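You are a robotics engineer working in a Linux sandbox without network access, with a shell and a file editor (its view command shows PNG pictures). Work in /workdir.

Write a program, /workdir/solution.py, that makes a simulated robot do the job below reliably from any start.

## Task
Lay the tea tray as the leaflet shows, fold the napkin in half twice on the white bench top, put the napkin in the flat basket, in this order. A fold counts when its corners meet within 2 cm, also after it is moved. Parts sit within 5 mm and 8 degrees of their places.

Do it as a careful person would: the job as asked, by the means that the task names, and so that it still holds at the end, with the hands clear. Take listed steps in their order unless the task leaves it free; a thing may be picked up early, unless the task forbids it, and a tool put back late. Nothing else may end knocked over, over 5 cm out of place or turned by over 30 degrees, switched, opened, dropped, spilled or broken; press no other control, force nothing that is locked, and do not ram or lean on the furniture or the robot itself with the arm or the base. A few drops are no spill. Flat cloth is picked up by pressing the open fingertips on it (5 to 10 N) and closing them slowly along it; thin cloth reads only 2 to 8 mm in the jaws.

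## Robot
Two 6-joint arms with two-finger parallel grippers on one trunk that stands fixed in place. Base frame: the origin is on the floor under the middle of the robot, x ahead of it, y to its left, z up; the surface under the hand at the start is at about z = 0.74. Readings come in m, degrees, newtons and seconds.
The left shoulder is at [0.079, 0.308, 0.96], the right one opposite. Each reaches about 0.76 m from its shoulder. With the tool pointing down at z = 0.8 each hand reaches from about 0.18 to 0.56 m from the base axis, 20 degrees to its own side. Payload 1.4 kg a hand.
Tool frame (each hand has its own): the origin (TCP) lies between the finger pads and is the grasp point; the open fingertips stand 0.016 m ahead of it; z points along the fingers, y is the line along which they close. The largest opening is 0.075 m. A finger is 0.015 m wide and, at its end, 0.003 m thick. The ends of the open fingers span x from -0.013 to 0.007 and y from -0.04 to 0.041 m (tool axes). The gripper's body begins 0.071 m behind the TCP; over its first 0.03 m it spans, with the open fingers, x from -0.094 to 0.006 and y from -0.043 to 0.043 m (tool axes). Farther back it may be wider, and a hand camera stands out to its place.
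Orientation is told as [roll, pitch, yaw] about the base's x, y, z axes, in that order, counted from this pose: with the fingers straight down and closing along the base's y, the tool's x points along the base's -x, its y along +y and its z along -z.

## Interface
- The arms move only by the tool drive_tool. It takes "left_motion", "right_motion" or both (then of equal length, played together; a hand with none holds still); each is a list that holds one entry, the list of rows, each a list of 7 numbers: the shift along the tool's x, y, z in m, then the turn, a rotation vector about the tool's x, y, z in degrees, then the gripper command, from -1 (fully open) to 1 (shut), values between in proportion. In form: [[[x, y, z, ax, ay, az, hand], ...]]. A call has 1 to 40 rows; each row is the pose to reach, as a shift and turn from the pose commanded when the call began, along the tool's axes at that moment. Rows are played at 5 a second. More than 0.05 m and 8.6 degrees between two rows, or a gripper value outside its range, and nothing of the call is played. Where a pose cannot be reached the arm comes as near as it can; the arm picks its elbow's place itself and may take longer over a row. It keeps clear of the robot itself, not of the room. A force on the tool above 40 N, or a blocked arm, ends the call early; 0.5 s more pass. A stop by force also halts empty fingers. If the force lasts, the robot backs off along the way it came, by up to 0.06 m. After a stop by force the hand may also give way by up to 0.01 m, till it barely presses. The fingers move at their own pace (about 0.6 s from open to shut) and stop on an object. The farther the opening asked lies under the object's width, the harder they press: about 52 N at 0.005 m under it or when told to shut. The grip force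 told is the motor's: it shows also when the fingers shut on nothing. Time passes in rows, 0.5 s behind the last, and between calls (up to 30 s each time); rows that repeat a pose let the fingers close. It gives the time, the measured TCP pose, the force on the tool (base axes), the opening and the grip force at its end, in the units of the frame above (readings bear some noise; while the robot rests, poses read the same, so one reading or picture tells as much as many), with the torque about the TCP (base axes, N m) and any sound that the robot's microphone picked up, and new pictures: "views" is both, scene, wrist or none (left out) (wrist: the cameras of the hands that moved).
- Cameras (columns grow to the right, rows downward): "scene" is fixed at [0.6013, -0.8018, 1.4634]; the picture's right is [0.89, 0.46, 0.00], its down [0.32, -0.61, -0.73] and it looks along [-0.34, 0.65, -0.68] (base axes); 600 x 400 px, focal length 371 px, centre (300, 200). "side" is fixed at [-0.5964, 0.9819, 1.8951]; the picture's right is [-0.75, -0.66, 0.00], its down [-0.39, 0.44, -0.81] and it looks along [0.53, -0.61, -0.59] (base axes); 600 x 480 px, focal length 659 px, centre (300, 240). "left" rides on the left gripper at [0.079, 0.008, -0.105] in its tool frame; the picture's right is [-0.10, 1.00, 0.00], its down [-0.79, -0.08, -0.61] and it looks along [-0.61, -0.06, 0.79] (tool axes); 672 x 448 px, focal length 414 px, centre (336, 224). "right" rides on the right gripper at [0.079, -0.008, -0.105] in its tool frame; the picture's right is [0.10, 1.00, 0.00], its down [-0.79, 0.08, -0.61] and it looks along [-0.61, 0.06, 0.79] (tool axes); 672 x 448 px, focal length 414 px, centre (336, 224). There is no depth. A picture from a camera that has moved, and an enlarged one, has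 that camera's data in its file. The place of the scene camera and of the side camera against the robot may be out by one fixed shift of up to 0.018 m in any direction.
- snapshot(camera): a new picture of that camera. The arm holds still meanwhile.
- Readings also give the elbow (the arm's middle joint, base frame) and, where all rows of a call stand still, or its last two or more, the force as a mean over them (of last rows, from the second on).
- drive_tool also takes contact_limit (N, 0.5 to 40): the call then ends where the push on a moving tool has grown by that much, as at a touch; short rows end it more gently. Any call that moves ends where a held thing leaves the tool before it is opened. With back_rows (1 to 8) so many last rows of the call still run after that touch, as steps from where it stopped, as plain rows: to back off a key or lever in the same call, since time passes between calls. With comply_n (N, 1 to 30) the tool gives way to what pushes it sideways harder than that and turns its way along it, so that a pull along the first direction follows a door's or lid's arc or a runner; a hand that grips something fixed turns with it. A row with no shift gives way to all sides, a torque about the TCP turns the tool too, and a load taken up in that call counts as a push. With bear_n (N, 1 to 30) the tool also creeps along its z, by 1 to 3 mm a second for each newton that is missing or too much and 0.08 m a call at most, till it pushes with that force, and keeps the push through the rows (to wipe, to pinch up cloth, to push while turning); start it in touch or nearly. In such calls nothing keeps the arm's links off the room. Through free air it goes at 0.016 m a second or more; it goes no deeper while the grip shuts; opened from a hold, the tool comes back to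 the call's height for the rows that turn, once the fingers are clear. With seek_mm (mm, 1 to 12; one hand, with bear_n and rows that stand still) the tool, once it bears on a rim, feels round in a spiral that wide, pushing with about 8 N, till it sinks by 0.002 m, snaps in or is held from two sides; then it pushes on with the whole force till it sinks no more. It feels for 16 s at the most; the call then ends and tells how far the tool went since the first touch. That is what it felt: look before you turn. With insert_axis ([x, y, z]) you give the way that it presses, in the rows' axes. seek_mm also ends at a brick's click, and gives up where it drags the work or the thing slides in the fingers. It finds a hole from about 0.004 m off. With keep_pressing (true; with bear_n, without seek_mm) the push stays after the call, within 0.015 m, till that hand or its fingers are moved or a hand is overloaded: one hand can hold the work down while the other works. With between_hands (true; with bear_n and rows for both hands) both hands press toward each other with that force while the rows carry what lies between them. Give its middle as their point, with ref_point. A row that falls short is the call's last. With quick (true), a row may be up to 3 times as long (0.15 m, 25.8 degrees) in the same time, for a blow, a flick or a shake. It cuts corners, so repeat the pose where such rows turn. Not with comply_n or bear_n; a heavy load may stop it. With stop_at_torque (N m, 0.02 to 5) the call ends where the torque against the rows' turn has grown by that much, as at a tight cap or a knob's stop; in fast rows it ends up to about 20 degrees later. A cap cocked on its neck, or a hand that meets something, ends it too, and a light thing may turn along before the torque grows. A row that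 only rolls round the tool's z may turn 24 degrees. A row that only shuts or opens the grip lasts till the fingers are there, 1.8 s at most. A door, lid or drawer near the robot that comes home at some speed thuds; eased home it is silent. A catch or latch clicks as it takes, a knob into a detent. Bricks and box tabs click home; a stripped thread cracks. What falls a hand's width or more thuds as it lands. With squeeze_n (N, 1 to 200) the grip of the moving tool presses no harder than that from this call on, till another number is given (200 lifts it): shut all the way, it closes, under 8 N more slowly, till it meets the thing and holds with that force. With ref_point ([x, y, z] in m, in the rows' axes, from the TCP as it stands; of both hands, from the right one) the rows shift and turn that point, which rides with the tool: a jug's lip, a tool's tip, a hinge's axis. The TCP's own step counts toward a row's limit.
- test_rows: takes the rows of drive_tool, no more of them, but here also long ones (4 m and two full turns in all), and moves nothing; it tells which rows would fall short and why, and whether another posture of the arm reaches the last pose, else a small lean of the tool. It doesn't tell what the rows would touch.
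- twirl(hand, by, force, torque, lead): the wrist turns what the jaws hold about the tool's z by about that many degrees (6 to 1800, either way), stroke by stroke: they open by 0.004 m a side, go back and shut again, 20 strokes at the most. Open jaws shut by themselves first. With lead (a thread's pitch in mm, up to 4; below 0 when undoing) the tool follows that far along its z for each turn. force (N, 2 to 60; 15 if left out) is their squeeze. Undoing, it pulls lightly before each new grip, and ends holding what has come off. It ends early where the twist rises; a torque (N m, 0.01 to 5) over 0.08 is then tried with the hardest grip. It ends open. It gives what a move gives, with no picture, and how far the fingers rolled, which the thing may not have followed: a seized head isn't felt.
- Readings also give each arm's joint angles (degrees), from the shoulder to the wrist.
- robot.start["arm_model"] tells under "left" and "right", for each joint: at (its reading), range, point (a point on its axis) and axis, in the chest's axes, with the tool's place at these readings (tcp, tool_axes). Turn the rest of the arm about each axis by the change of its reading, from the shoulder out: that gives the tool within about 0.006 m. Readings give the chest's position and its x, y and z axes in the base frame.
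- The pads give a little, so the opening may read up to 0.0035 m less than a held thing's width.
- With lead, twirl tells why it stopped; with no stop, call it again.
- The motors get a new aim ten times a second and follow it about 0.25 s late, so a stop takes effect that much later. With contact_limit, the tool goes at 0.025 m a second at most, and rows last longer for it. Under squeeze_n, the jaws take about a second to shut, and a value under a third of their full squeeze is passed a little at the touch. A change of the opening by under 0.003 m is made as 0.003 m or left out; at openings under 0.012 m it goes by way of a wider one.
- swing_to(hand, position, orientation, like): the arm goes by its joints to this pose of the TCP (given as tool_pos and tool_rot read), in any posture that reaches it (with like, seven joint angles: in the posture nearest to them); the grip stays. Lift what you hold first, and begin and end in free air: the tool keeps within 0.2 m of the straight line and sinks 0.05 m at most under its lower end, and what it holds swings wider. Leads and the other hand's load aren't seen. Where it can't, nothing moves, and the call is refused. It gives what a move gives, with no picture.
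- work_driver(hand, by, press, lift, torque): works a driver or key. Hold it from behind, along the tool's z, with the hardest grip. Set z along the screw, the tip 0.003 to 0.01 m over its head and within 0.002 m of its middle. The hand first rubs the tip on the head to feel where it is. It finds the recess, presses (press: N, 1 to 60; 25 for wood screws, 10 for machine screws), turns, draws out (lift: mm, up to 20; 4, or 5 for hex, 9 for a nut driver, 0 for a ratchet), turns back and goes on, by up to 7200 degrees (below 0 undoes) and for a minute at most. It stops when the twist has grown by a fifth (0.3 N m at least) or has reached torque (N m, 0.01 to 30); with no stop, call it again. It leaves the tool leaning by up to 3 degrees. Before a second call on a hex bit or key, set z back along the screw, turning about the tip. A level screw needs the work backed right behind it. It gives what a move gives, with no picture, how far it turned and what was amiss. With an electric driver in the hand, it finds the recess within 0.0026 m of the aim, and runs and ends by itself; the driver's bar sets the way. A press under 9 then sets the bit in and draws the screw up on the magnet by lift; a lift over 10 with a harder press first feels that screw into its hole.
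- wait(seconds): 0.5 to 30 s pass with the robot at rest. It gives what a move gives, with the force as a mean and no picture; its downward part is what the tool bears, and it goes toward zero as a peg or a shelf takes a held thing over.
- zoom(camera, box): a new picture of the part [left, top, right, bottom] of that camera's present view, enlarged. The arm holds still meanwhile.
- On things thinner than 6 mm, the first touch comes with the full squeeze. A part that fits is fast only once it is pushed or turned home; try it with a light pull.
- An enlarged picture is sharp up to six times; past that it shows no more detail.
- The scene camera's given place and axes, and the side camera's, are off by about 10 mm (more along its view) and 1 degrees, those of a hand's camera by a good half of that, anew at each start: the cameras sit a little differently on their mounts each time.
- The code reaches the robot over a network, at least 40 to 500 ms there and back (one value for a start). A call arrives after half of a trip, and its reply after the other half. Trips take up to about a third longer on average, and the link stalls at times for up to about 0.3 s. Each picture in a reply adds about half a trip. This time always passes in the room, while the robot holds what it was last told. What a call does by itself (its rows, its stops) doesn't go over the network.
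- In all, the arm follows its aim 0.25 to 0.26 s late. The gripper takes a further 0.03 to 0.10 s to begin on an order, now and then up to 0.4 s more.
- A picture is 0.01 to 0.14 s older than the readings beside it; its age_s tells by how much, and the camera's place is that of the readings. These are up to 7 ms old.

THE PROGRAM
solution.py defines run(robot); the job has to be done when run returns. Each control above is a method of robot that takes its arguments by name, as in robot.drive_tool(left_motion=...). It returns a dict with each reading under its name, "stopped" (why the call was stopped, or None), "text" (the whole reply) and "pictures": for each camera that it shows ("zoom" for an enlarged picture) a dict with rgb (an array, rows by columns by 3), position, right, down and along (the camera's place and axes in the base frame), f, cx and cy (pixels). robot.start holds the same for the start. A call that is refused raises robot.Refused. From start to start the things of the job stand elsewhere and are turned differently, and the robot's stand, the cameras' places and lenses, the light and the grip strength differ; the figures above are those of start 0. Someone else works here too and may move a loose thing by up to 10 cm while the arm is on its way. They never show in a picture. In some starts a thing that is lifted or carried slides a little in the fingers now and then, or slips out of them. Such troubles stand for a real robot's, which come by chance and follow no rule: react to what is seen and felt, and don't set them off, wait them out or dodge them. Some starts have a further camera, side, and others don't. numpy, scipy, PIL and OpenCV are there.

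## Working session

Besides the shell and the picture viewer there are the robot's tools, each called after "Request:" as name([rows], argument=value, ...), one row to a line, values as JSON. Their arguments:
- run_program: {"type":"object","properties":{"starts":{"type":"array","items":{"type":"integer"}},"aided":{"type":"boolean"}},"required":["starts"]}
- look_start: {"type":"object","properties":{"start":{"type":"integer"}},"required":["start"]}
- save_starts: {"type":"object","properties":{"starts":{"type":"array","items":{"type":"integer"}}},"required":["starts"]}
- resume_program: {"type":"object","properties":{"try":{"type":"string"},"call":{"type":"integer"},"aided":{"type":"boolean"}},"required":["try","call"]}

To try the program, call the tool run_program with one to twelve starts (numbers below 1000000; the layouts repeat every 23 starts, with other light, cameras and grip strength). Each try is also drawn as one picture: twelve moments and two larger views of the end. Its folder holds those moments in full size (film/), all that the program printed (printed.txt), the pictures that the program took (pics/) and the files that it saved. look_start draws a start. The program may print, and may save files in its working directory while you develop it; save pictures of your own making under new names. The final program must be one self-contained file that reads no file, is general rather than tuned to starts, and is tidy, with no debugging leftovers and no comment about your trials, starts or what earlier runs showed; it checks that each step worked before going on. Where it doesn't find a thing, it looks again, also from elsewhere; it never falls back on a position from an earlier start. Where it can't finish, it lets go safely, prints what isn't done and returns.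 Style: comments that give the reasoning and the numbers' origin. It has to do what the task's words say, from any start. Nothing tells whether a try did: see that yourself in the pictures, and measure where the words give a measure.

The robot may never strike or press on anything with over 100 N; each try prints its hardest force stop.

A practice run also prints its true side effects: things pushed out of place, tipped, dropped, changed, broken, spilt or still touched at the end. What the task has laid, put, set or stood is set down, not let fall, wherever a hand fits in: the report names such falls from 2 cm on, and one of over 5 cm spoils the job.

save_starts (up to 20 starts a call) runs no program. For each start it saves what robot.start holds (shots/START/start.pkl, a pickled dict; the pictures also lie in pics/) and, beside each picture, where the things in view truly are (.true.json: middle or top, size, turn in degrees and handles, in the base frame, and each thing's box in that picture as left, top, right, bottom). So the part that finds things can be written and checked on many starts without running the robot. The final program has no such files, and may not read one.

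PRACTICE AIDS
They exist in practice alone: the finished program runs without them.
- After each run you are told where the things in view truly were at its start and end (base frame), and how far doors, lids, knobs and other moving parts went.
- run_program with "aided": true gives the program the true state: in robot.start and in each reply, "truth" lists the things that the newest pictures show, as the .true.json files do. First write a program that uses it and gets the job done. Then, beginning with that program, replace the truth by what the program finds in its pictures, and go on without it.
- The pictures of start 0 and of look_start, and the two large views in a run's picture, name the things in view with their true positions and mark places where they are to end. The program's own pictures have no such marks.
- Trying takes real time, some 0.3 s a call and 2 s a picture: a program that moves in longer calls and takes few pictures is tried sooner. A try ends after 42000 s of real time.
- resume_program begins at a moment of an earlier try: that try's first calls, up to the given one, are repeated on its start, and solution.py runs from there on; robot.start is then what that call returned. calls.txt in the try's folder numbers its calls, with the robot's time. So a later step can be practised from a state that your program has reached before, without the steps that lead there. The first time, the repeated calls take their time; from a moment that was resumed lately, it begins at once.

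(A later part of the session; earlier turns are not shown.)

```bash
cd /workdir && cat src/10_geometry.py src/20_arm.py src/25_body.py src/50_room.py
```

```text
from collections import namedtuple
from contextlib import suppress
from copy import copy
from functools import cached_property, partial
from itertools import chain, islice, product

import cv2
import numpy as np
from scipy.optimize import least_squares
from scipy.spatial import cKDTree
from scipy.spatial.distance import cdist
from scipy.spatial.transform import Rotation

BENCH = 0.74
UP = np.array([0.0, 0.0, 1.0])
FINGERS_DOWN = np.diag([-1.0, 1.0, -1.0])
rad = np.radians


class Trouble(Exception):
    """A step did not work; the caller may look again and retry."""


def turn(vector):
    """Rotation matrix of a rotation vector."""
    return cv2.Rodrigues(np.asarray(vector, float))[0]


def turn_of(matrix):
    """Rotation vector of a rotation matrix."""
    return Rotation.from_matrix(matrix).as_rotvec()


def about_z(angle):
    return turn([0.0, 0.0, angle])


def hand_axes(yaw, tilt):
    """Tool axes with level jaws, the fingers leaning by tilt toward the compass direction yaw."""
    return about_z(yaw) @ turn([0.0, -tilt, 0.0]) @ FINGERS_DOWN


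def wrapped(angle):
    return (angle + np.pi) % (2 * np.pi) - np.pi


def heading(vector):
    return np.arctan2(vector[1], vector[0])


def flat(angle):
    return np.array([np.cos(angle), np.sin(angle), 0.0])


def unit(vector):
    return vector / np.linalg.norm(vector, axis=-1, keepdims=True)


def at_height(point, z):
    return np.array([point[0], point[1], z])


def apart(a, b):
    """Distance of two points as seen from above."""
    return float(np.hypot(a[0] - b[0], a[1] - b[1]))


def squared_up(matrix):
    u, _, v = np.linalg.svd(matrix)
    return u @ v


# ---------------------------------------------------------------- the arms

JOINTS = [0, 1, 3, 4, 5, 6]  # the third of the seven readings is not a joint
FULL_GAP = 0.075
FINGERTIP = 0.016  # ahead of the TCP
# Nominal place and rotation vector of each hand camera in its tool frame.
MOUNTS = {'left': ([0.0792, 0.0079, -0.1054], [-0.4969, -0.5473, 1.6017]),
          'right': ([0.0794, -0.0078, -0.1045], [-0.5336, -0.4839, 1.4153])}
# How far each joint trails its command when it slides (friction over stiffness).
FRICTION = rad([0.24, 0.65, 0.55, 0.42, 0.40, 0.40])
# The joints' stiffness in N m per radian, from how far the arm gives under a known push.
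STIFFNESS = np.array([80.0, 80.0, 80.0, 10.0, 10.0, 10.0])
# How far each joint gives beyond its reading, per metre of lever to the hand's weight.
GIVE = np.array([0.0, 0.02, 0.0, 0.18, 0.2, 0.0])
# The elbow is straight at 14 degrees. Near that the arm can no longer correct its reach, and
# the joints' friction reads as a force large enough to stop it; so it stays well bent if it can.
LEAST_ELBOW, EASY_ELBOW = rad(22), rad(44)


class Arm:
    """Kinematics, calibration and state of one arm.

    Joint angles are always the motors' readings. Poses are true ones: the
    wrist sits some degrees off its readings and the whole arm a few
    centimetres off its place, which `offset` and `shift` make good.
    """

    def __init__(self, start, side):
        model, chest = start['arm_model'][side], np.array(start['chest position'])
        self.side, self.sign = side, 1 if side == 'left' else -1
        self.model_at = rad(model['at'])[JOINTS]
        self.low, self.high = rad(model['range'])[JOINTS].T + rad([[2.5], [-2.5]])
        self.low[2] = LEAST_ELBOW
        self.points = np.array(model['point'])[JOINTS] + chest
        self.axes = unit(np.array(model['axis'])[JOINTS])
        self.tcp = np.array(model['tcp']) + chest
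        self.tool_axes = squared_up(np.array(model['tool_axes']).T)
        self.offset, self.shift = np.zeros(6), np.zeros(3)
        self.mount, self.mount_axes = np.array(MOUNTS[side][0]), turn(MOUNTS[side][1])
        self.q = self.model_at.copy()
        self.read(start)
        self.jaws = self.gap            # the opening last asked for
        self.goal = self.q.copy()       # where the joints were last meant to go
        self.drag = np.zeros(6)         # the command's lead over that, against friction
        self.sag = np.zeros(6)          # and against load, learnt from the readings
        self.aim = self.chain(self.q)[:2]
        self.load = self.held = None    # the part in the fingers, and its pose in the tool frame
        self.way_back = None          # the move that would return it
        self.white = np.full(3, 150, np.float32)  # the bench as this hand's camera last saw it

    def chain(self, q):
        """Tool place and axes, and each joint's point and axis, of the ideal arm."""
        axes, place = np.eye(3), np.zeros(3)
        points, directions = np.empty((6, 3)), np.empty((6, 3))
        for i in range(6):
            point = self.points[i]
            points[i], directions[i] = axes @ point + place, axes @ self.axes[i]
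            step = turn(self.axes[i] * (q[i] - self.model_at[i]))
            place, axes = place + axes @ (point - step @ point), axes @ step
        return axes @ self.tcp + place, axes @ self.tool_axes, points, directions

    def unchain(self, place, axes, seed, low, high):
        """Joint angles of the ideal arm for a pose, and how far they miss it."""
        q, miss = np.clip(seed, low, high), np.inf
        for _ in range(40):
            p, r, points, directions = self.chain(q)
            error = np.r_[place - p, 0.2 * turn_of(axes @ r.T)]
            before, miss = miss, np.linalg.norm(error)
            if miss < 3e-5 or abs(before - miss) < 2e-3 * miss:
                break
            jacobian = np.vstack([np.cross(directions, p - points).T, 0.2 * directions.T])
            step = np.linalg.solve(jacobian.T @ jacobian + 1e-5 * np.eye(6), jacobian.T @ error)
            q = np.clip(q + step * min(1.0, 0.5 / (abs(step).max() + 1e-9)), low, high)
        return q, miss

    def joints_read_at(self, place, axes):
        """Joint readings behind a pose reading, which is finer than they are."""
        return self.unchain(place, axes, self.q, self.low - 0.08, self.high + 0.08)[0]

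    def read(self, reply):
        self.q = rad(reply[self.side + '_joint angles'])[JOINTS]
        axes = Rotation.from_euler('xyz', reply[self.side + '_tool_rot'], degrees=True).as_matrix()
        self.q = self.joints_read_at(np.array(reply[self.side + '_tool_pos']), axes @ FINGERS_DOWN)
        self.gap = reply[self.side + '_finger_gap']
        self.force = np.array(reply[self.side + '_force'])

    def give(self, q):
        place, axes, points, directions = self.chain(q)
        lever = place - 0.1 * axes[:, 2] - points
        return GIVE * (directions[:, 1] * lever[:, 0] - directions[:, 0] * lever[:, 1])

    def true_chain(self, q):
        place, axes, points, _ = self.chain(q + self.offset + self.give(q + self.offset))
        return place + self.shift, axes, points + self.shift

    def pose(self, q=None):
        return self.true_chain(self.q if q is None else q)[:2]

    def bearing(self, place):
        """Compass direction and distance of a place from the shoulder's upright axis."""
        way = place - self.shift - self.points[0]
        return heading(way), np.hypot(way[0], way[1])

    def solve(self, place, axes, seed=None):
        """Joint readings that put the tool truly at this pose, or None."""
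        if seed is None:
            azimuth = self.bearing(place)[0]
            twist = wrapped(heading(axes[:, 1]) - np.pi / 2 - azimuth)
            seed = np.array([-self.sign * azimuth, 0.6, 1.4, 0.9, np.pi / 2, self.sign * twist])
        q, miss = self.unchain(place - self.shift, axes, seed + self.offset,
                               self.low + self.offset, self.high + self.offset)
        return q - self.offset - self.give(q - self.give(q)) if miss < 3e-4 else None

    def tips(self):
        place, axes = self.pose()
        return place + FINGERTIP * axes[:, 2]

    def lead_per_newton(self, q):
        """The command's lead that presses the fingertips straight down.

        A command that merely lies below the bench would also tip the hand, for the joints give unequally.
        """
        place, axes, points, directions = self.chain(q + self.offset)
        return -np.cross(directions, place + FINGERTIP * axes[:, 2] - points)[:, 2] / STIFFNESS

    def rows(self, track, gaps, pushes):
        """drive_tool rows for a track of joint angles, led ahead by friction, sag and the push."""
        place, axes = self.aim
        rows = []
        for q, gap, push in zip(track, gaps, pushes):
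            self.drag = np.clip(self.drag + 6 * (q - self.goal), -FRICTION, FRICTION)
            self.goal = q
            lead = self.drag + self.sag + push * self.lead_per_newton(q)
            self.aim = self.chain(np.clip(q + lead, self.low - 0.035, self.high + 0.035))[:2]
            rows.append([*(axes.T @ (self.aim[0] - place)), *np.degrees(turn_of(axes.T @ self.aim[1])),
                         np.clip(1 - 2 * gap / FULL_GAP, -1, 1)])
        self.jaws = gaps[-1]
        return [[[float(value) for value in row] for row in rows]]

    def learn_miss(self):
        """Lead the next command by what the last one missed; a joint that must turn back crosses its friction."""
        miss = self.goal - self.q
        back = (miss * self.drag < 0) & (abs(miss) > rad(0.12))
        self.drag[back] = 0.5 * FRICTION[back] * np.sign(miss[back])
        self.sag = np.clip(self.sag + 0.9 * miss, -rad(4), rad(4))


class Body:
    """Moves the arms and takes their pictures."""

    def __init__(self, robot):
        self.robot = robot
        self.left, self.right = self.arms = Arm(robot.start, 'left'), Arm(robot.start, 'right')

    def other(self, arm):
        return self.right if arm is self.left else self.left

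    def take(self, reply):
        for arm in self.arms:
            arm.read(reply)
        return reply

    def play(self, tracks, gaps=None, pushes=None, **options):
        """Play joint tracks ({arm: rows}) of equal length; gaps and pushes give each arm's opening and downward push."""
        count = len(next(iter(tracks.values())))
        plans = {arm: (track, np.broadcast_to((gaps or {}).get(arm, arm.jaws), count),
                       np.broadcast_to((pushes or {}).get(arm, 0.0), count)) for arm, track in tracks.items()}
        for first in range(0, count, 40):
            motions = {arm.side + '_motion': arm.rows(*(column[first:first + 40] for column in plan))
                       for arm, plan in plans.items()}
            reply = self.take(self.robot.drive_tool(**motions, **options))
            if reply['stopped'] or 'out of reach' in reply['text']:
                for arm in tracks:
                    self.lose_aim(arm)
                return False
        return True

    @staticmethod
    def lose_aim(arm):
        """After a stop the robot's command lies about where the arm is."""
        arm.goal, arm.drag, arm.sag = arm.q.copy(), np.zeros(6), np.zeros(6)
        arm.aim = arm.chain(arm.q)[:2]

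    def renew_aim(self, arm):
        """In free air, command the present pose outright, so that the command is known again."""
        place, axes = arm.chain(arm.q)[:2]
        angles = Rotation.from_matrix(axes @ FINGERS_DOWN).as_euler('xyz', degrees=True)
        self.lose_aim(arm)
        try:
            self.take(self.robot.swing_to(hand=arm.side, position=place.tolist(), orientation=angles.tolist(),
                                          like=np.insert(np.degrees(arm.q), 2, 0.0).tolist()))
        except self.robot.Refused:
            pass

    def settle(self, arms, within=0.001, tries=4):
        """Nudge the command till the readings are at the goal."""
        for _ in range(tries):
            off = [arm for arm in arms if np.linalg.norm(arm.pose()[0] - arm.pose(arm.goal)[0]) > within]
            if not off:
                break
            for arm in off:
                arm.learn_miss()
            self.play({arm: [arm.goal] for arm in off})

    def look(self, arm):
        picture = self.robot.snapshot(camera=arm.side)['pictures'][arm.side]
        return View(picture, arm)


def filled(corners, step):
    """Joint postures with more put between them, so that no joint turns by over `step` at once."""
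    return [corners[0]] + [q for a, b in zip(corners, corners[1:])
                           for q in np.linspace(a, b, 2 + int(abs(b - a).max() / step))[1:]]


def paced(arm, corners, step, sweep=rad(6.5)):
    """Rows through joint postures, at most `step` metres and `sweep` apart, easing in and out."""
    fine = np.array(filled(corners, 0.1))
    poses = [arm.pose(q) for q in fine]
    lengths = [max(np.linalg.norm(b[0] - a[0]) / step, np.linalg.norm(turn_of(b[1] @ a[1].T)) / sweep, 1e-6)
               for a, b in zip(poses, poses[1:])]
    along = np.r_[0, np.cumsum(lengths)]
    count = int(np.ceil(along[-1] + 1))
    speeds = np.minimum(1, 0.5 * np.minimum(np.arange(1, count + 1), np.arange(count, 0, -1)))
    marks = np.cumsum(speeds) / speeds.sum() * along[-1]
    return np.array([np.interp(marks, along, column) for column in fine.T]).T


def straight(arm, start, place, axes, spacing=0.015):
    """Postures along a straight line from posture `start` to a pose, or None."""
    p, r = arm.pose(start)
    swing = turn_of(axes @ r.T)
    count = int(max(np.linalg.norm(place - p) / spacing, np.linalg.norm(swing) / 0.12)) + 1
    track = [start]
    for t in np.arange(1, count + 1) / count:
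        track.append(arm.solve(p + t * (place - p), turn(t * swing) @ r, track[-1]))
        if track[-1] is None:
            return None
    return track


# ---------------------------------------------------------------- keeping clear

def finger_balls():
    """Balls (x, y, z, radius) that fill one finger, in the tool frame with y from its inner face."""
    balls = []
    for z in (0.014, 0.008, 0.001, -0.008, -0.019, -0.032, -0.047, -0.062):
        radius = np.interp(z, [-0.07, -0.051, -0.013, 0.016], [0.026, 0.021, 0.007, 0.003]) / 2
        far = np.interp(z, [-0.065, -0.033, 0.001, 0.016], [-0.09, -0.048, -0.018, -0.0054])
        count = int((0.006 - far) / max(2.5 * radius, 0.008)) + 1
        balls += [(x, radius, z, radius) for x in np.linspace(far + radius, 0.006 - radius, count)]
    return np.array(balls)


FINGER_BALLS = finger_balls()
OPEN_FINGERS = np.vstack([(FINGER_BALLS + [0, FULL_GAP / 2, 0, 0]) * [1, side, 1, 1] for side in (1, -1)])
# The gripper's body, the wrist behind it (0.044 off the TCP) and the camera's rod, with some room to spare.
HAND_BALLS = np.array([(x, y, -0.09, 0.022) for x in (-0.076, -0.044, -0.012) for y in (-0.028, 0, 0.028)]
                      + [(-0.044, 0, z, 0.04) for z in (-0.125, -0.16, -0.2)]
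                      + [(x, 0, -0.116, 0.012) for x in (0.005, 0.025, 0.045, 0.065)])
# The slab that carries the shoulders, as the robot's own reach test bounds it.
SLAB_FRONT, SLAB_TOP, SLAB_HALF = 0.15, 0.85, 0.52
# From the camera toward the middle of what the fingers leave free of its picture (tool axes).
SIGHT_LINE = np.array([-0.454, 0.0, 0.891])
RISES = (0, 0.008, 0.016, 0.028, 0.042, 0.06, 0.085, 0.12, 0.16)


def arm_balls(arm, q, gap):
    """Balls that fill the arm from its elbow on: (centres, radii), the fingers' first."""
    place, axes, joints = arm.true_chain(q)
    finger = FINGER_BALLS + [0, gap / 2, 0, 0]
    camera = np.r_[arm.mount - 0.009 * arm.mount_axes[:, 2], 0.017]
    hand = np.vstack([finger, finger * [1, -1, 1, 1], HAND_BALLS, camera])
    motor = joints[5] + 0.065 * unit(np.cross(np.cross(axes[:, 2], joints[4] - joints[5]), axes[:, 2])) + 0.03 * -axes[:, 2]
    links = np.vstack([motor, np.linspace(joints[3], joints[2], 6), np.linspace(joints[2], joints[1], 6)[1:4]])
    return np.vstack([place + hand[:, :3] @ axes.T, links]), np.r_[hand[:, 3], np.full(len(links), 0.045)]


def rim_points(landmark, half, top):
    """Points along the top of a landmark's rectangular rim."""
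    t = np.linspace(-1, 1, 60)
    square = np.vstack([np.c_[t, 0 * t + side][:, ::way] for side in (-1, 1) for way in (-1, 1)])
    return np.c_[landmark.place[:2] + square * half @ landmark.axes[:2, :2].T, np.full(len(square), top)]


class Room:
    """What is known to stand on the bench, and the ways round it."""

    def __init__(self, body):
        self.body, self.parts = body, []
        self.tray = self.basket = None
        self.leaflet = Leaflet([0.63, 0.0, BENCH], 0.0, 1.0)
        self.unknown = 0.08        # up to this height anything may stand, till the parts are found
        self.label_known = False   # whether the tin's turn has been read off an edge of its label

    def others(self, part):
        return [other for other in self.parts if other is not part]

    def note_label(self, tin, view, others=()):
        self.label_known |= read_label(tin, view, others, guess=not self.label_known)

    def gauge(self, arm, near=(), alone=False):
        """A function that tells the least distance of the arm (posture, opening) from everything.

        The parts in `near` are being worked on and may come 8 mm closer. `alone` leaves the other arm out.
        """
        things = [part.at(part.kind.shape.skin) for part in self.parts if part not in near and part is not arm.load]
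        things += [rim_points(thing, half, top) for thing, half, top
                   in ((self.tray, TRAY_HALF, TRAY_RIM), (self.basket, BASKET_HALF, BASKET_RIM)) if thing]
        trees = [(cKDTree(np.vstack(points)), allowance) for points, allowance
                 in ((things, 0.0), ([part.at(part.kind.shape.skin) for part in near], 0.008)) if points]
        other = self.body.other(arm)
        other_centres, other_radii = arm_balls(other, other.goal, other.jaws)
        fingers, ground = 2 * len(FINGER_BALLS), BENCH + self.unknown
        load = arm.load and arm.held[0] + arm.load.kind.shape.skin[::3] @ arm.held[1].T

        def clearance(q, gap):
            centres, radii = arm_balls(arm, q, gap)
            distances = [] if alone else [(cdist(centres, other_centres) - radii[:, None] - other_radii).min() - 0.01]
            centres, radii = centres[:-3], radii[:-3]
            distances += [(centres[fingers:, 2] - radii[fingers:]).min() - ground, centres[:, 2].min() - ground + 0.012]
            if load is not None:
                place, axes = arm.pose(q)
                centres, radii = np.vstack([centres, place + load @ axes.T]), np.r_[radii, np.zeros(len(load))]
            for gaps in (from_trunk(centres), self.leaflet.distance(centres),
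                         *(tree.query(centres, distance_upper_bound=0.1)[0] + more for tree, more in trees)):
                distances.append((gaps - radii).min())
            # The robot refuses to bring the camera or the open fingers near its trunk, and goes by its readings in that.
            place, axes = arm.chain(q)[:2]
            guarded = np.vstack([OPEN_FINGERS, np.r_[MOUNTS[arm.side][0], 0.006]])
            return min(*distances, (from_trunk(place + guarded[:, :3] @ axes.T) - guarded[:, 3]).min() - 0.012)
        return clearance

    def route(self, arm, goal, gap, near=()):
        """Postures from where the arm is to `goal` that keep clear, or None.

        A part may slip from the fingers, so it stays upright and as low as it can: each 25 mm
        above its lower end counts as much as going the way once more.
        """
        clearance = self.gauge(arm, near)
        ends = [(arm.pose(q)[0], clearance(q, gap) - 0.002) for q in (arm.goal, goal)]

        def clear(q):
            # 15 mm all round, or what the two ends leave while the hand is near them.
            return q is not None and clearance(q, gap) > min(
                0.015, *(space + 0.1 * apart(arm.pose(q)[0], end) for end, space in ends))
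        best, least = None, np.inf
        for bow in (0, 0.04, -0.04, 0.08, -0.08, 0.13, -0.13, 0.2, -0.2):
            stations = sweep(arm, arm.goal, goal, bow)
            places = np.array([place for place, _, _ in stations])
            steps = np.linalg.norm(np.gradient(places, axis=0), axis=1) + 1e-3
            rises, cost = [], steps.sum()
            for step, (place, axes, seed) in zip(steps, stations):
                if cost < least:
                    rises.append(next((rise for rise in RISES if clear(drawn_in(arm, place + rise * UP, axes, seed))), np.inf))
                    cost += step * rises[-1] / (0.025 if arm.load else 0.2)
            if cost < least:
                track = over_rises(arm, stations, rises, goal)
                if track and all(map(clear, track)):
                    best, least = track, cost
        return best

    def follow(self, arm, track, step=0.04, gap=None, **options):
        """Move through postures in free air."""
        if not self.body.play({arm: paced(arm, track, step)}, None if gap is None else {arm: gap}, **options):
            self.body.renew_aim(arm)
            raise Trouble(f'the {arm.side} arm was stopped on its way')

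    def go(self, arm, goal, gap=FULL_GAP, near=()):
        """Take the empty hand to a posture; False if there is no clear way."""
        track = self.route(arm, goal, max(gap, arm.jaws), near)
        if track:
            self.follow(arm, track, gap=gap)
        return bool(track)

    def park(self, arm):
        """Take the hand up and out to its own side."""
        goal = arm.solve(np.array([0.22, 0.55 * arm.sign, 1.02]), hand_axes(0.9 * arm.sign, 0.3))
        if abs(goal - arm.goal).max() > 0.2 and not self.go(arm, goal):
            raise Trouble(f'no way to take the {arm.side} arm aside')

    def peer(self, arm, spot, yaw, tilt, distance):
        """A picture of a spot, from as near to this direction (degrees) and distance as can be, or None."""
        clearance = self.gauge(arm)
        options = product((0, 15, -15, 35, -35), (0, 8, -8, 16, 26, 36), (1, 0.88, 1.12, 0.76, 1.3))
        for swing, lean, share in sorted(options, key=lambda o: abs(o[0]) / 2 + abs(o[1]) + 60 * abs(o[2] - 1)):
            axes = hand_axes(rad(yaw + swing), rad(tilt + lean))
            goal = arm.solve(spot - axes @ (share * distance * SIGHT_LINE + arm.mount), axes)
            try:
                if goal is not None and goal[2] > EASY_ELBOW and clearance(goal, FULL_GAP) > 0.02 and self.go(arm, goal):
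                    return self.body.look(arm)
            except Trouble:
                break
        return None


def from_trunk(points):
    """Distance of points from the slab and the two shoulder posts on it."""
    x, y, z = points.T
    beyond = np.maximum(np.c_[x - SLAB_FRONT, abs(y) - SLAB_HALF, z - SLAB_TOP], 0)
    return np.minimum(np.linalg.norm(beyond, axis=1), np.maximum(np.hypot(x - 0.06, abs(y) - 0.3) - 0.06, z - 1.02))


def drawn_in(arm, place, axes, seed):
    """The posture for a pose; where reach runs out, the hand draws back toward the shoulder. None if that fails."""
    there = arm.pose(seed)
    if np.allclose(there[0], place, atol=1e-4) and np.allclose(there[1], axes, atol=1e-3):
        return seed
    back = -flat(arm.bearing(place)[0])
    postures = (arm.solve(place + by * back, axes, seed) for by in (0, 0.008, 0.02, 0.04, 0.07, 0.11))
    return next((q for q in postures if q is not None and q[2] > min(seed[2], EASY_ELBOW) - 0.03), None)


def lifted(arm, q, z):
    """Postures that raise the TCP to a height, as far as it will go."""
    (place, axes), track = arm.pose(q), [q]
    for height in np.linspace(place[2], z, int((z - place[2]) / 0.015) + 2)[1:] if z > place[2] + 0.002 else ():
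        higher = drawn_in(arm, at_height(place, height), axes, track[-1])
        track += [] if higher is None else [higher]
    return track


def sweep(arm, start, end, bow):
    """Stations (place, axes, posture near it) on the joints' way, bowed aside in a half ellipse that deep."""
    p, far = arm.pose(start)[0], arm.pose(end)[0]
    aside = flat(heading(far - p) + np.pi / 2)
    count = int(max((np.linalg.norm(far - p) + 2 * abs(bow)) / 0.02, abs(end - start).max() / 0.12)) + 3
    stations = []
    for angle in np.linspace(0, np.pi, count):
        q = start + (end - start) * (angle / np.pi + (1 - np.cos(angle)) / 2) / 2
        place, axes = arm.pose(q)
        if arm.load:
            place, axes = at_height(place, min(p[2], far[2])), turn(np.cross(axes @ arm.held[1][:, 2], UP)) @ axes
        stations.append((place + bow * np.sin(angle) * aside, axes, q))
    return stations


def over_rises(arm, stations, rises, goal):
    """A track, in steps of 0.06 rad at most, that passes each station and its neighbours that high up, or None."""
    index = np.arange(len(rises))
    heights = np.array([place[2] for place, _, _ in stations]) + rises
    heights[[0, -1]] = np.maximum(heights[[0, -1]], [arm.pose(q)[0][2] for q in (arm.goal, goal)])
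    if arm.load or max(rises) > 0:
        heights = (heights - 0.025 * np.maximum(abs(index - index[:, None]) - 1, 0)).max(axis=1)
    corners = [drawn_in(arm, at_height(place, z), axes, seed) for (place, axes, seed), z in zip(stations, heights)]
    if any(q is None for q in corners):
        return None
    return filled(lifted(arm, arm.goal, heights[0]) + corners[1:-1] + lifted(arm, goal, heights[-1])[::-1], 0.06)
```

```bash
cd /workdir && for s in 100 102 107 111; do echo == $s; cut -c1-190 runs/023_start$s/trace.txt; done
```

```text
== 100
2 NAP start top 2 open 1.0 x [303, -9] [304, -8] y [3, 303] [2, 302] max 432 z [2,1,1,1]
13 press l 8 [-0.8,1.1,0.] roll 0.4 11.0 0.0551 r 8 [0.7,1.7,-3.5] roll 0.3 10.4 0.0551
13 push [4.7, 5.2]
15 shut l 8 [-0.7,0.8,-0.2] roll 0.3 11.1 0.002 r 8 [0.6,1.6,-3.7] roll 0.2 10.3 0.002
17 up [0.002, 0.002]
20 NAP hang top 164 open 0.1 x [31, -3] [3, -2] y [-5, 302] [23, 301] max 304 z [16,16,15,22]
20 held [0.002, 0.002]
23 NAP laid top 32 open 0.46 x [16, -1] [2, -2] y [6, 301] [20, 302] max 303 z [2,2,1,1]
30 NAP FOLD1 top 18 open 0.53 x [22, -1] [3, -1] y [10, 300] [29, 300] max 301 z [1,2,1,1]
40 press r 0 [0.2,0.3,-3.4] roll 0.3 10.6 0.0553
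40 push [5.8]
42 shut r 0 [-0.3,-3.1,-3.5] roll -0.5 9.5 0.0018
44 up [0.0016]
59 press r 0 [0.2,0.8,-3.3] roll -0.0 9.5 0.0545
59 push [7.2]
61 shut r 0 [0.7,-2.,-3.1] roll -0.7 10.8 0.004
63 up [0.0023]
65 NAP hang top 190 open 0.15 x [21, -57] [-17, 15] y [-43, 109] [-5, 37] max 117 z [64,54,38,35]
65 held [0.0023]
68 NAP laid top 64 open 0.22 x [20, -29] [-12, -4] y [-23, 28] [9, 3] max 37 z [10,20,1,1]
73 NAP FOLD2 top 35 open 0.27 x [22, -30] [-9, -2] y [-21, 30] [10, 2] max 38 z [11,16,1,1]
84 press r 8 [1.6,2.6,-0.7] roll 0.5 10.1 0.0545
84 push [5.0]
86 shut r 8 [0.3,6.9,-1.] roll 1.3 9.1 0.007
88 up [0.0018]
103 press r 8 [0.6,-0.1,-0.6] roll -0.2 10.5 0.0553
103 push [6.1]
105 shut r 8 [0.5,4.6,-1.] roll 0.9 10.6 0.0031
107 up [0.0018]
112 GAVE UP missed
== 102
2 NAP start top 2 open 1.0 x [303, -9] [304, -8] y [3, 303] [2, 302] max 432 z [2,1,1,1]
13 press l 8 [0.3,-0.2,1.6] roll 0.1 11.3 0.0549 r 8 [-0.2,-0.9,-1.7] roll 0.2 9.8 0.0549
13 push [3.8, 5.1]
15 shut l 8 [0.3,-0.8,1.4] roll -0.1 11.7 0.0018 r 8 [0.5,-1.8,-2.] roll -0.3 9.8 0.0021
17 up [0.0018, 0.0021]
20 NAP hang top 169 open 0.12 x [6, -4] [6, -4] y [9, 302] [9, 302] max 306 z [16,20,20,22]
20 held [0.0018, 0.0021]
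23 NAP laid top 30 open 0.51 x [0, -3] [7, -2] y [0, 303] [-7, 302] max 305 z [1,1,2,2]
30 NAP FOLD1 top 19 open 0.55 x [0, -2] [8, -2] y [0, 302] [-8, 302] max 304 z [1,1,2,2]
40 press r 0 [-0.5,-0.1,-1.9] roll 0.0 9.4 0.0555
40 push [5.2]
42 shut r 0 [-0.2,0.5,-2.] roll 0.1 9.9 0.0018
44 up [0.0018]
56 press r 0 [-0.3,0.3,-1.9] roll 0.0 10.3 0.0555
56 push [5.2]
58 shut r 0 [-0.1,0.8,-2.] roll 0.2 10.1 0.0018
60 up [0.0018]
65 GAVE UP missed
== 107
2 NAP start top 2 open 1.0 x [304, -5] [304, -4] y [-1, 302] [-1, 301] max 432 z [2,1,1,1]
11 press l 0 [0.3,-0.5,0.1] roll 0.1 10.3 0.055 r 8 [0.,0.1,-3.5] roll -0.0 9.0 0.0549
11 push [4.0, 5.6]
12 shut l 0 [-1.5,2.,-0.3] roll 0.9 9.1 0.0019 r 8 [-0.5,-1.6,-3.6] roll -0.3 8.9 0.002
14 up [0.0019, 0.002]
17 NAP hang top 165 open 0.11 x [2, -6] [8, -4] y [16, 302] [10, 300] max 306 z [13,17,15,20]
17 held [0.0019, 0.002]
20 NAP laid top 30 open 0.5 x [-3, -3] [10, 0] y [6, 303] [-7, 300] max 303 z [1,1,1,2]
27 NAP FOLD1 top 18 open 0.52 x [-3, -4] [9, -1] y [5, 303] [-7, 300] max 304 z [1,1,2,2]
39 press r 0 [-2.,-1.8,-3.3] roll -0.2 9.8 0.0545
39 push [7.0]
40 shut r 0 [-1.9,-1.6,-3.4] roll -0.2 8.6 0.0019
42 up [0.0019]
56 press r 0 [0.3,-1.5,-3.] roll -0.0 9.8 0.0552
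56 push [4.8]
57 shut r 0 [1.1,-2.3,-2.9] roll -0.2 9.3 0.0026
59 up [0.0026]
61 NAP hang top 180 open 0.14 x [7, -5] [6, 3] y [-12, 71] [-11, 63] max 72 z [1,1,3,2]
61 held [0.0026]
64 NAP laid top 44 open 0.25 x [6, 12] [7, 10] y [-21, 49] [-22, 51] max 62 z [1,1,4,1]
69 NAP FOLD2 top 40 open 0.27 x [6, 13] [8, 8] y [-23, 47] [-25, 52] max 62 z [1,1,3,1]
80 press r 0 [0.2,1.8,-3.9] roll 0.2 8.6 0.0452
80 push [4.8]
82 shut r 0 [-0.9,1.3,-3.8] roll 0.1 7.5 0.0
84 up [0.0]
97 press r 0 [-0.6,0.5,-4.1] roll 0.1 9.3 0.0449
97 push [6.1]
99 shut r 0 [-2.1,1.9,-4.3] roll 0.1 9.2 0.0007
101 up [0.0002]
106 GAVE UP missed
== 111
2 NAP start top 2 open 1.0 x [303, -26] [303, -27] y [20, 301] [20, 302] max 433 z [2,1,1,1]
13 press l 0 [-1.1,0.4,0.1] roll 0.0 9.1 0.042 r 8 [0.5,-0.,-3.2] roll 0.0 9.8 0.042
13 push [4.5, 6.0]
15 shut l 0 [-0.8,1.5,0.2] roll 0.2 9.3 0.0022 r 8 [0.5,2.1,-3.3] roll 0.4 9.6 0.0019
17 up [0.0022, 0.0019]
20 NAP hang top 167 open 0.15 x [1, -17] [19, -18] y [35, 298] [17, 299] max 318 z [11,39,48,13]
20 held [0.0022, 0.0019]
23 NAP laid top 33 open 0.5 x [6, -19] [30, -17] y [-8, 303] [-32, 301] max 322 z [2,1,1,1]
30 NAP FOLD1 top 31 open 0.54 x [5, -19] [28, -17] y [-9, 303] [-32, 301] max 322 z [2,1,1,1]
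42 press r 0 [-0.4,-0.5,-2.9] roll -0.0 8.8 0.0749
42 push [5.1]
44 shut r 0 [0.1,0.6,-2.8] roll 0.2 9.8 0.0024
46 up [0.0024]
48 NAP hang top 169 open 0.1 x [-14, -19] [31, -19] y [25, 14] [-20, 14] max 44 z [2,36,11,11]
48 held [0.0024]
51 NAP laid top 38 open 0.25 x [7, -6] [34, -28] y [13, -11] [-14, 11] max 44 z [1,1,1,1]
56 NAP FOLD2 top 27 open 0.28 x [7, -6] [34, -27] y [13, -11] [-14, 10] max 43 z [1,3,1,1]
67 press r 0 [-1.5,-0.8,-2.] roll 0.0 9.4 0.065
67 push [5.7]
69 shut r 0 [-0.6,6.7,-2.] roll 1.9 9.2 0.0058
71 up [0.0029]
86 press r 0 [-4.,-3.1,-1.5] roll -0.4 10.3 0.0648
86 push [6.5]
88 shut r 0 [0.1,4.2,-1.9] roll 1.1 10.2 0.0029
90 up [0.0026]
95 GAVE UP missed
```

```bash
cd /workdir && cat seq.py sh.py && python3 seq.py 5 0.5 023/102,107/f1
```

```text
import sys
from dev_util import *
# seq.py cols scale tag run:start,...  all pictures of a tag ; optional slice a:b
cols=int(sys.argv[1]); sc=float(sys.argv[2]); ims=[];lab=[]
for spec in sys.argv[3:]:
    run,starts,tag,*sl=spec.split('/')
    for s in starts.split(','):
        L=loadlog(f'{run}_start{s}'); es=[e for e in L['log'] if e['r'].get('pictures') and e['tag']==tag]
        if sl: es=[es[int(i)] for i in sl[0].split(',') if -len(es)<=int(i)<len(es)]
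        for e in es:
            im=pic(e)['rgb']
            if e['args'].get('camera') in('left','right'): im=im[::-1,::-1]
            ims.append(cv2.resize(im,(int(672*sc),int(448*sc)),interpolation=cv2.INTER_AREA)); lab.append(f"{s} {e['n']} {e['args'].get('camera','')[:1]}")
sheet(ims,cols,'v/a.png',lab)
import sys
from dev_util import *
# sh.py cols scale run:n,n,n run:n,n
cols=int(sys.argv[1]); sc=float(sys.argv[2]); ims=[];lab=[]
for a in sys.argv[3:]:
    run,ns=a.split(':'); L=loadlog(run); ns=[(int(n.split('-')[0]),int(n.split('-')[-1])) for n in ns.split(',')]
    for e in L['log']:
        if any(lo<=e['n']<=hi for lo,hi in ns) and e['r'].get('pictures'):
            im=pic(e)['rgb']
            if e['args'].get('camera') in('left','right'): im=im[::-1,::-1]
            ims.append(cv2.resize(im,(int(672*sc),int(448*sc)),interpolation=cv2.INTER_AREA)); lab.append(f"{e['n']} {e['args'].get('camera','')[:1]}")
sheet(ims,cols,'v/a.png',lab)
```

View /workdir/v/a.png

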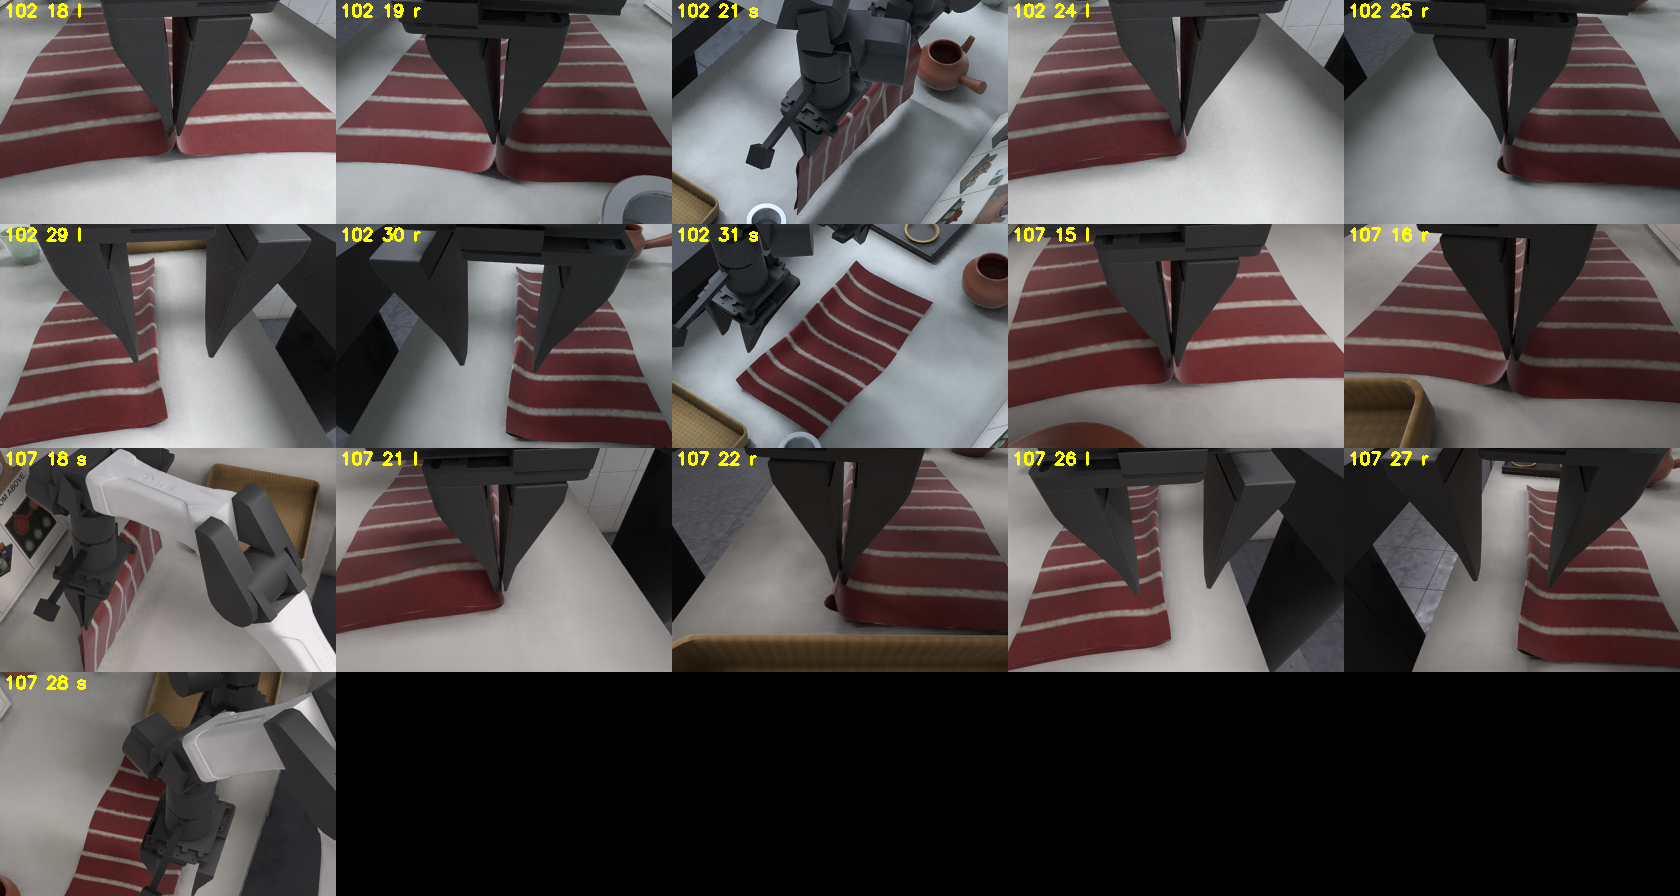

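```bash
cd /workdir && python3 seq.py 4 0.6 023/100,111/f1 && cp v/a.png v/b.png && python3 seq.py 5 0.5 023/100,102,107,111/f2
```

```text
(no output)
```

View /workdir/v/b.png

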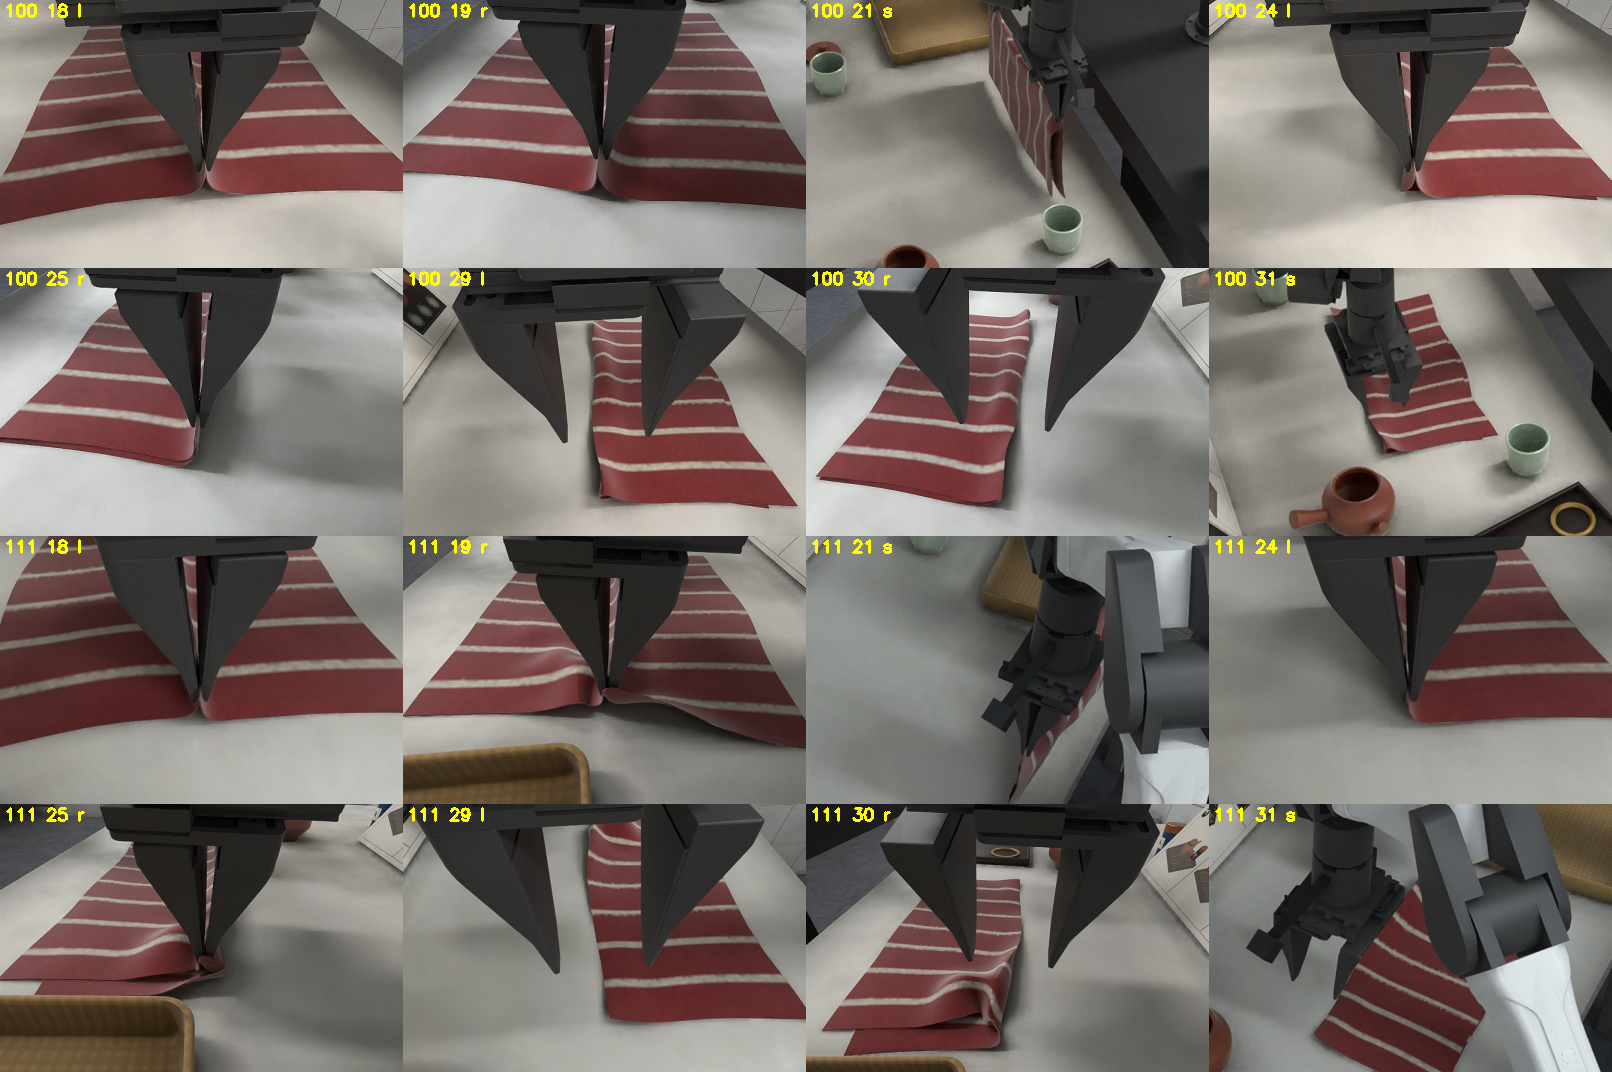

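View /workdir/v/a.png

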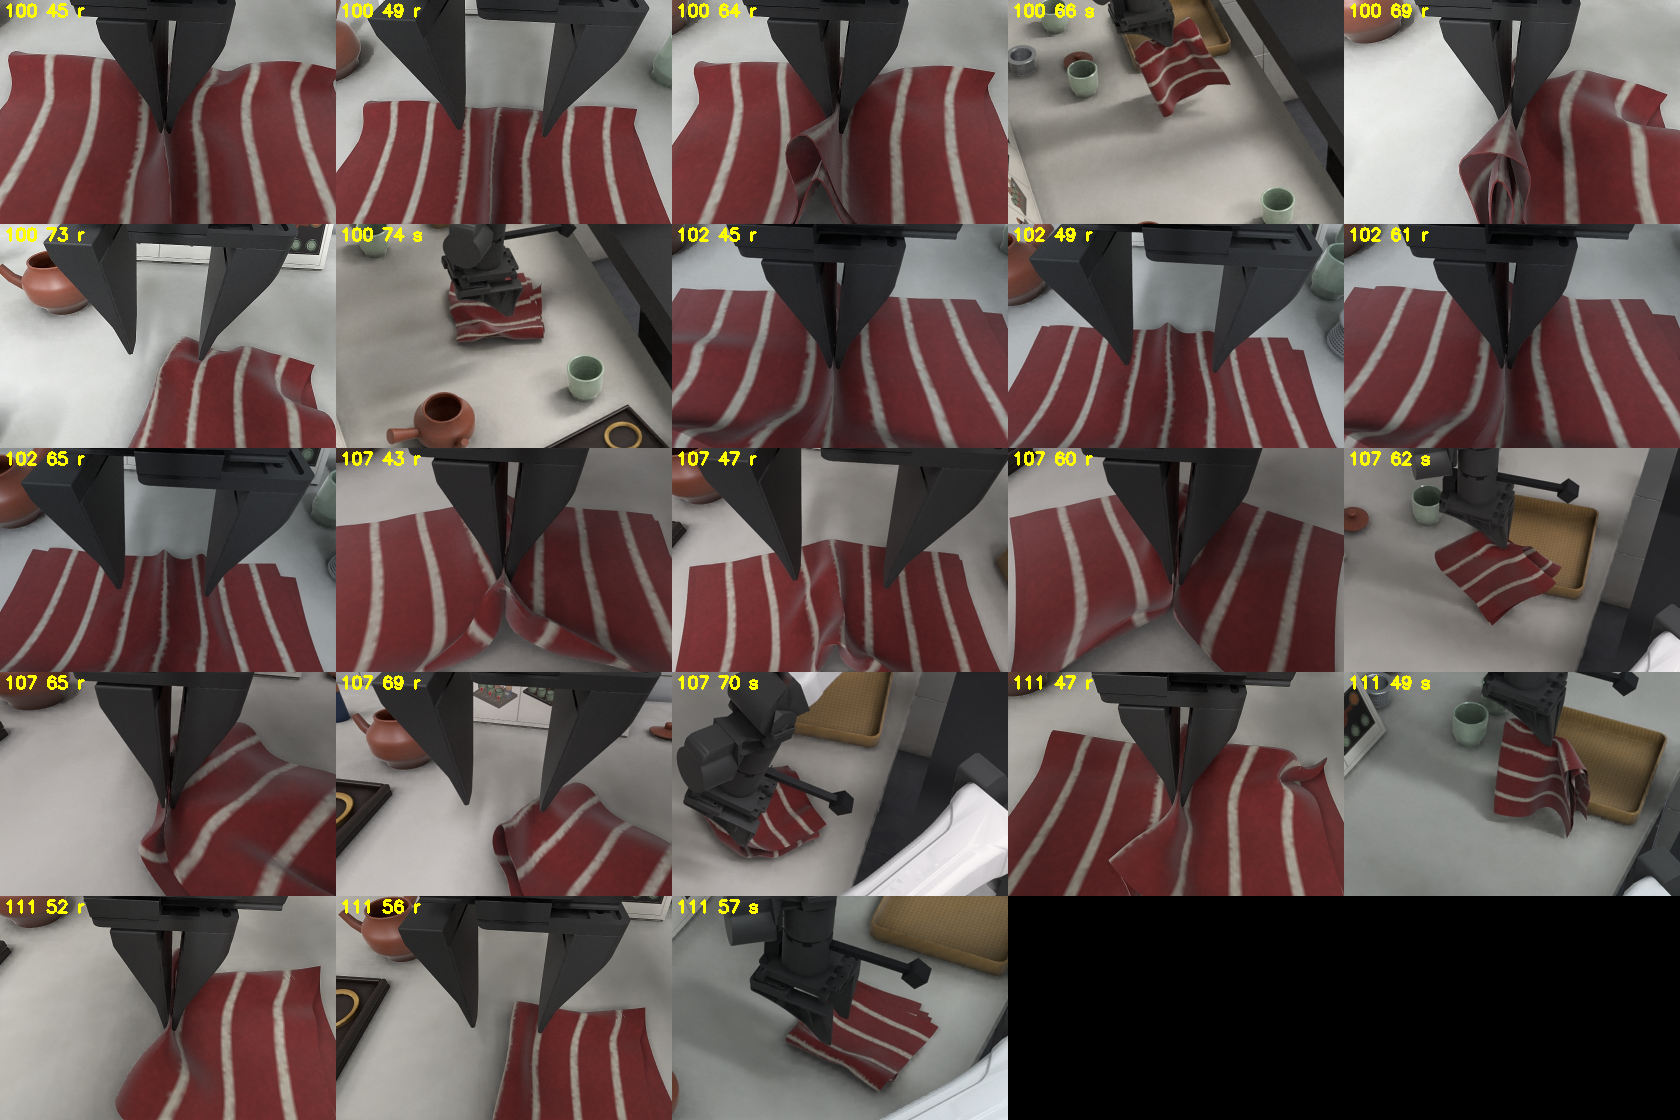

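```bash
cd /workdir && python3 seq.py 4 0.6 023/100,107,111/b
```

```text
(no output)
```

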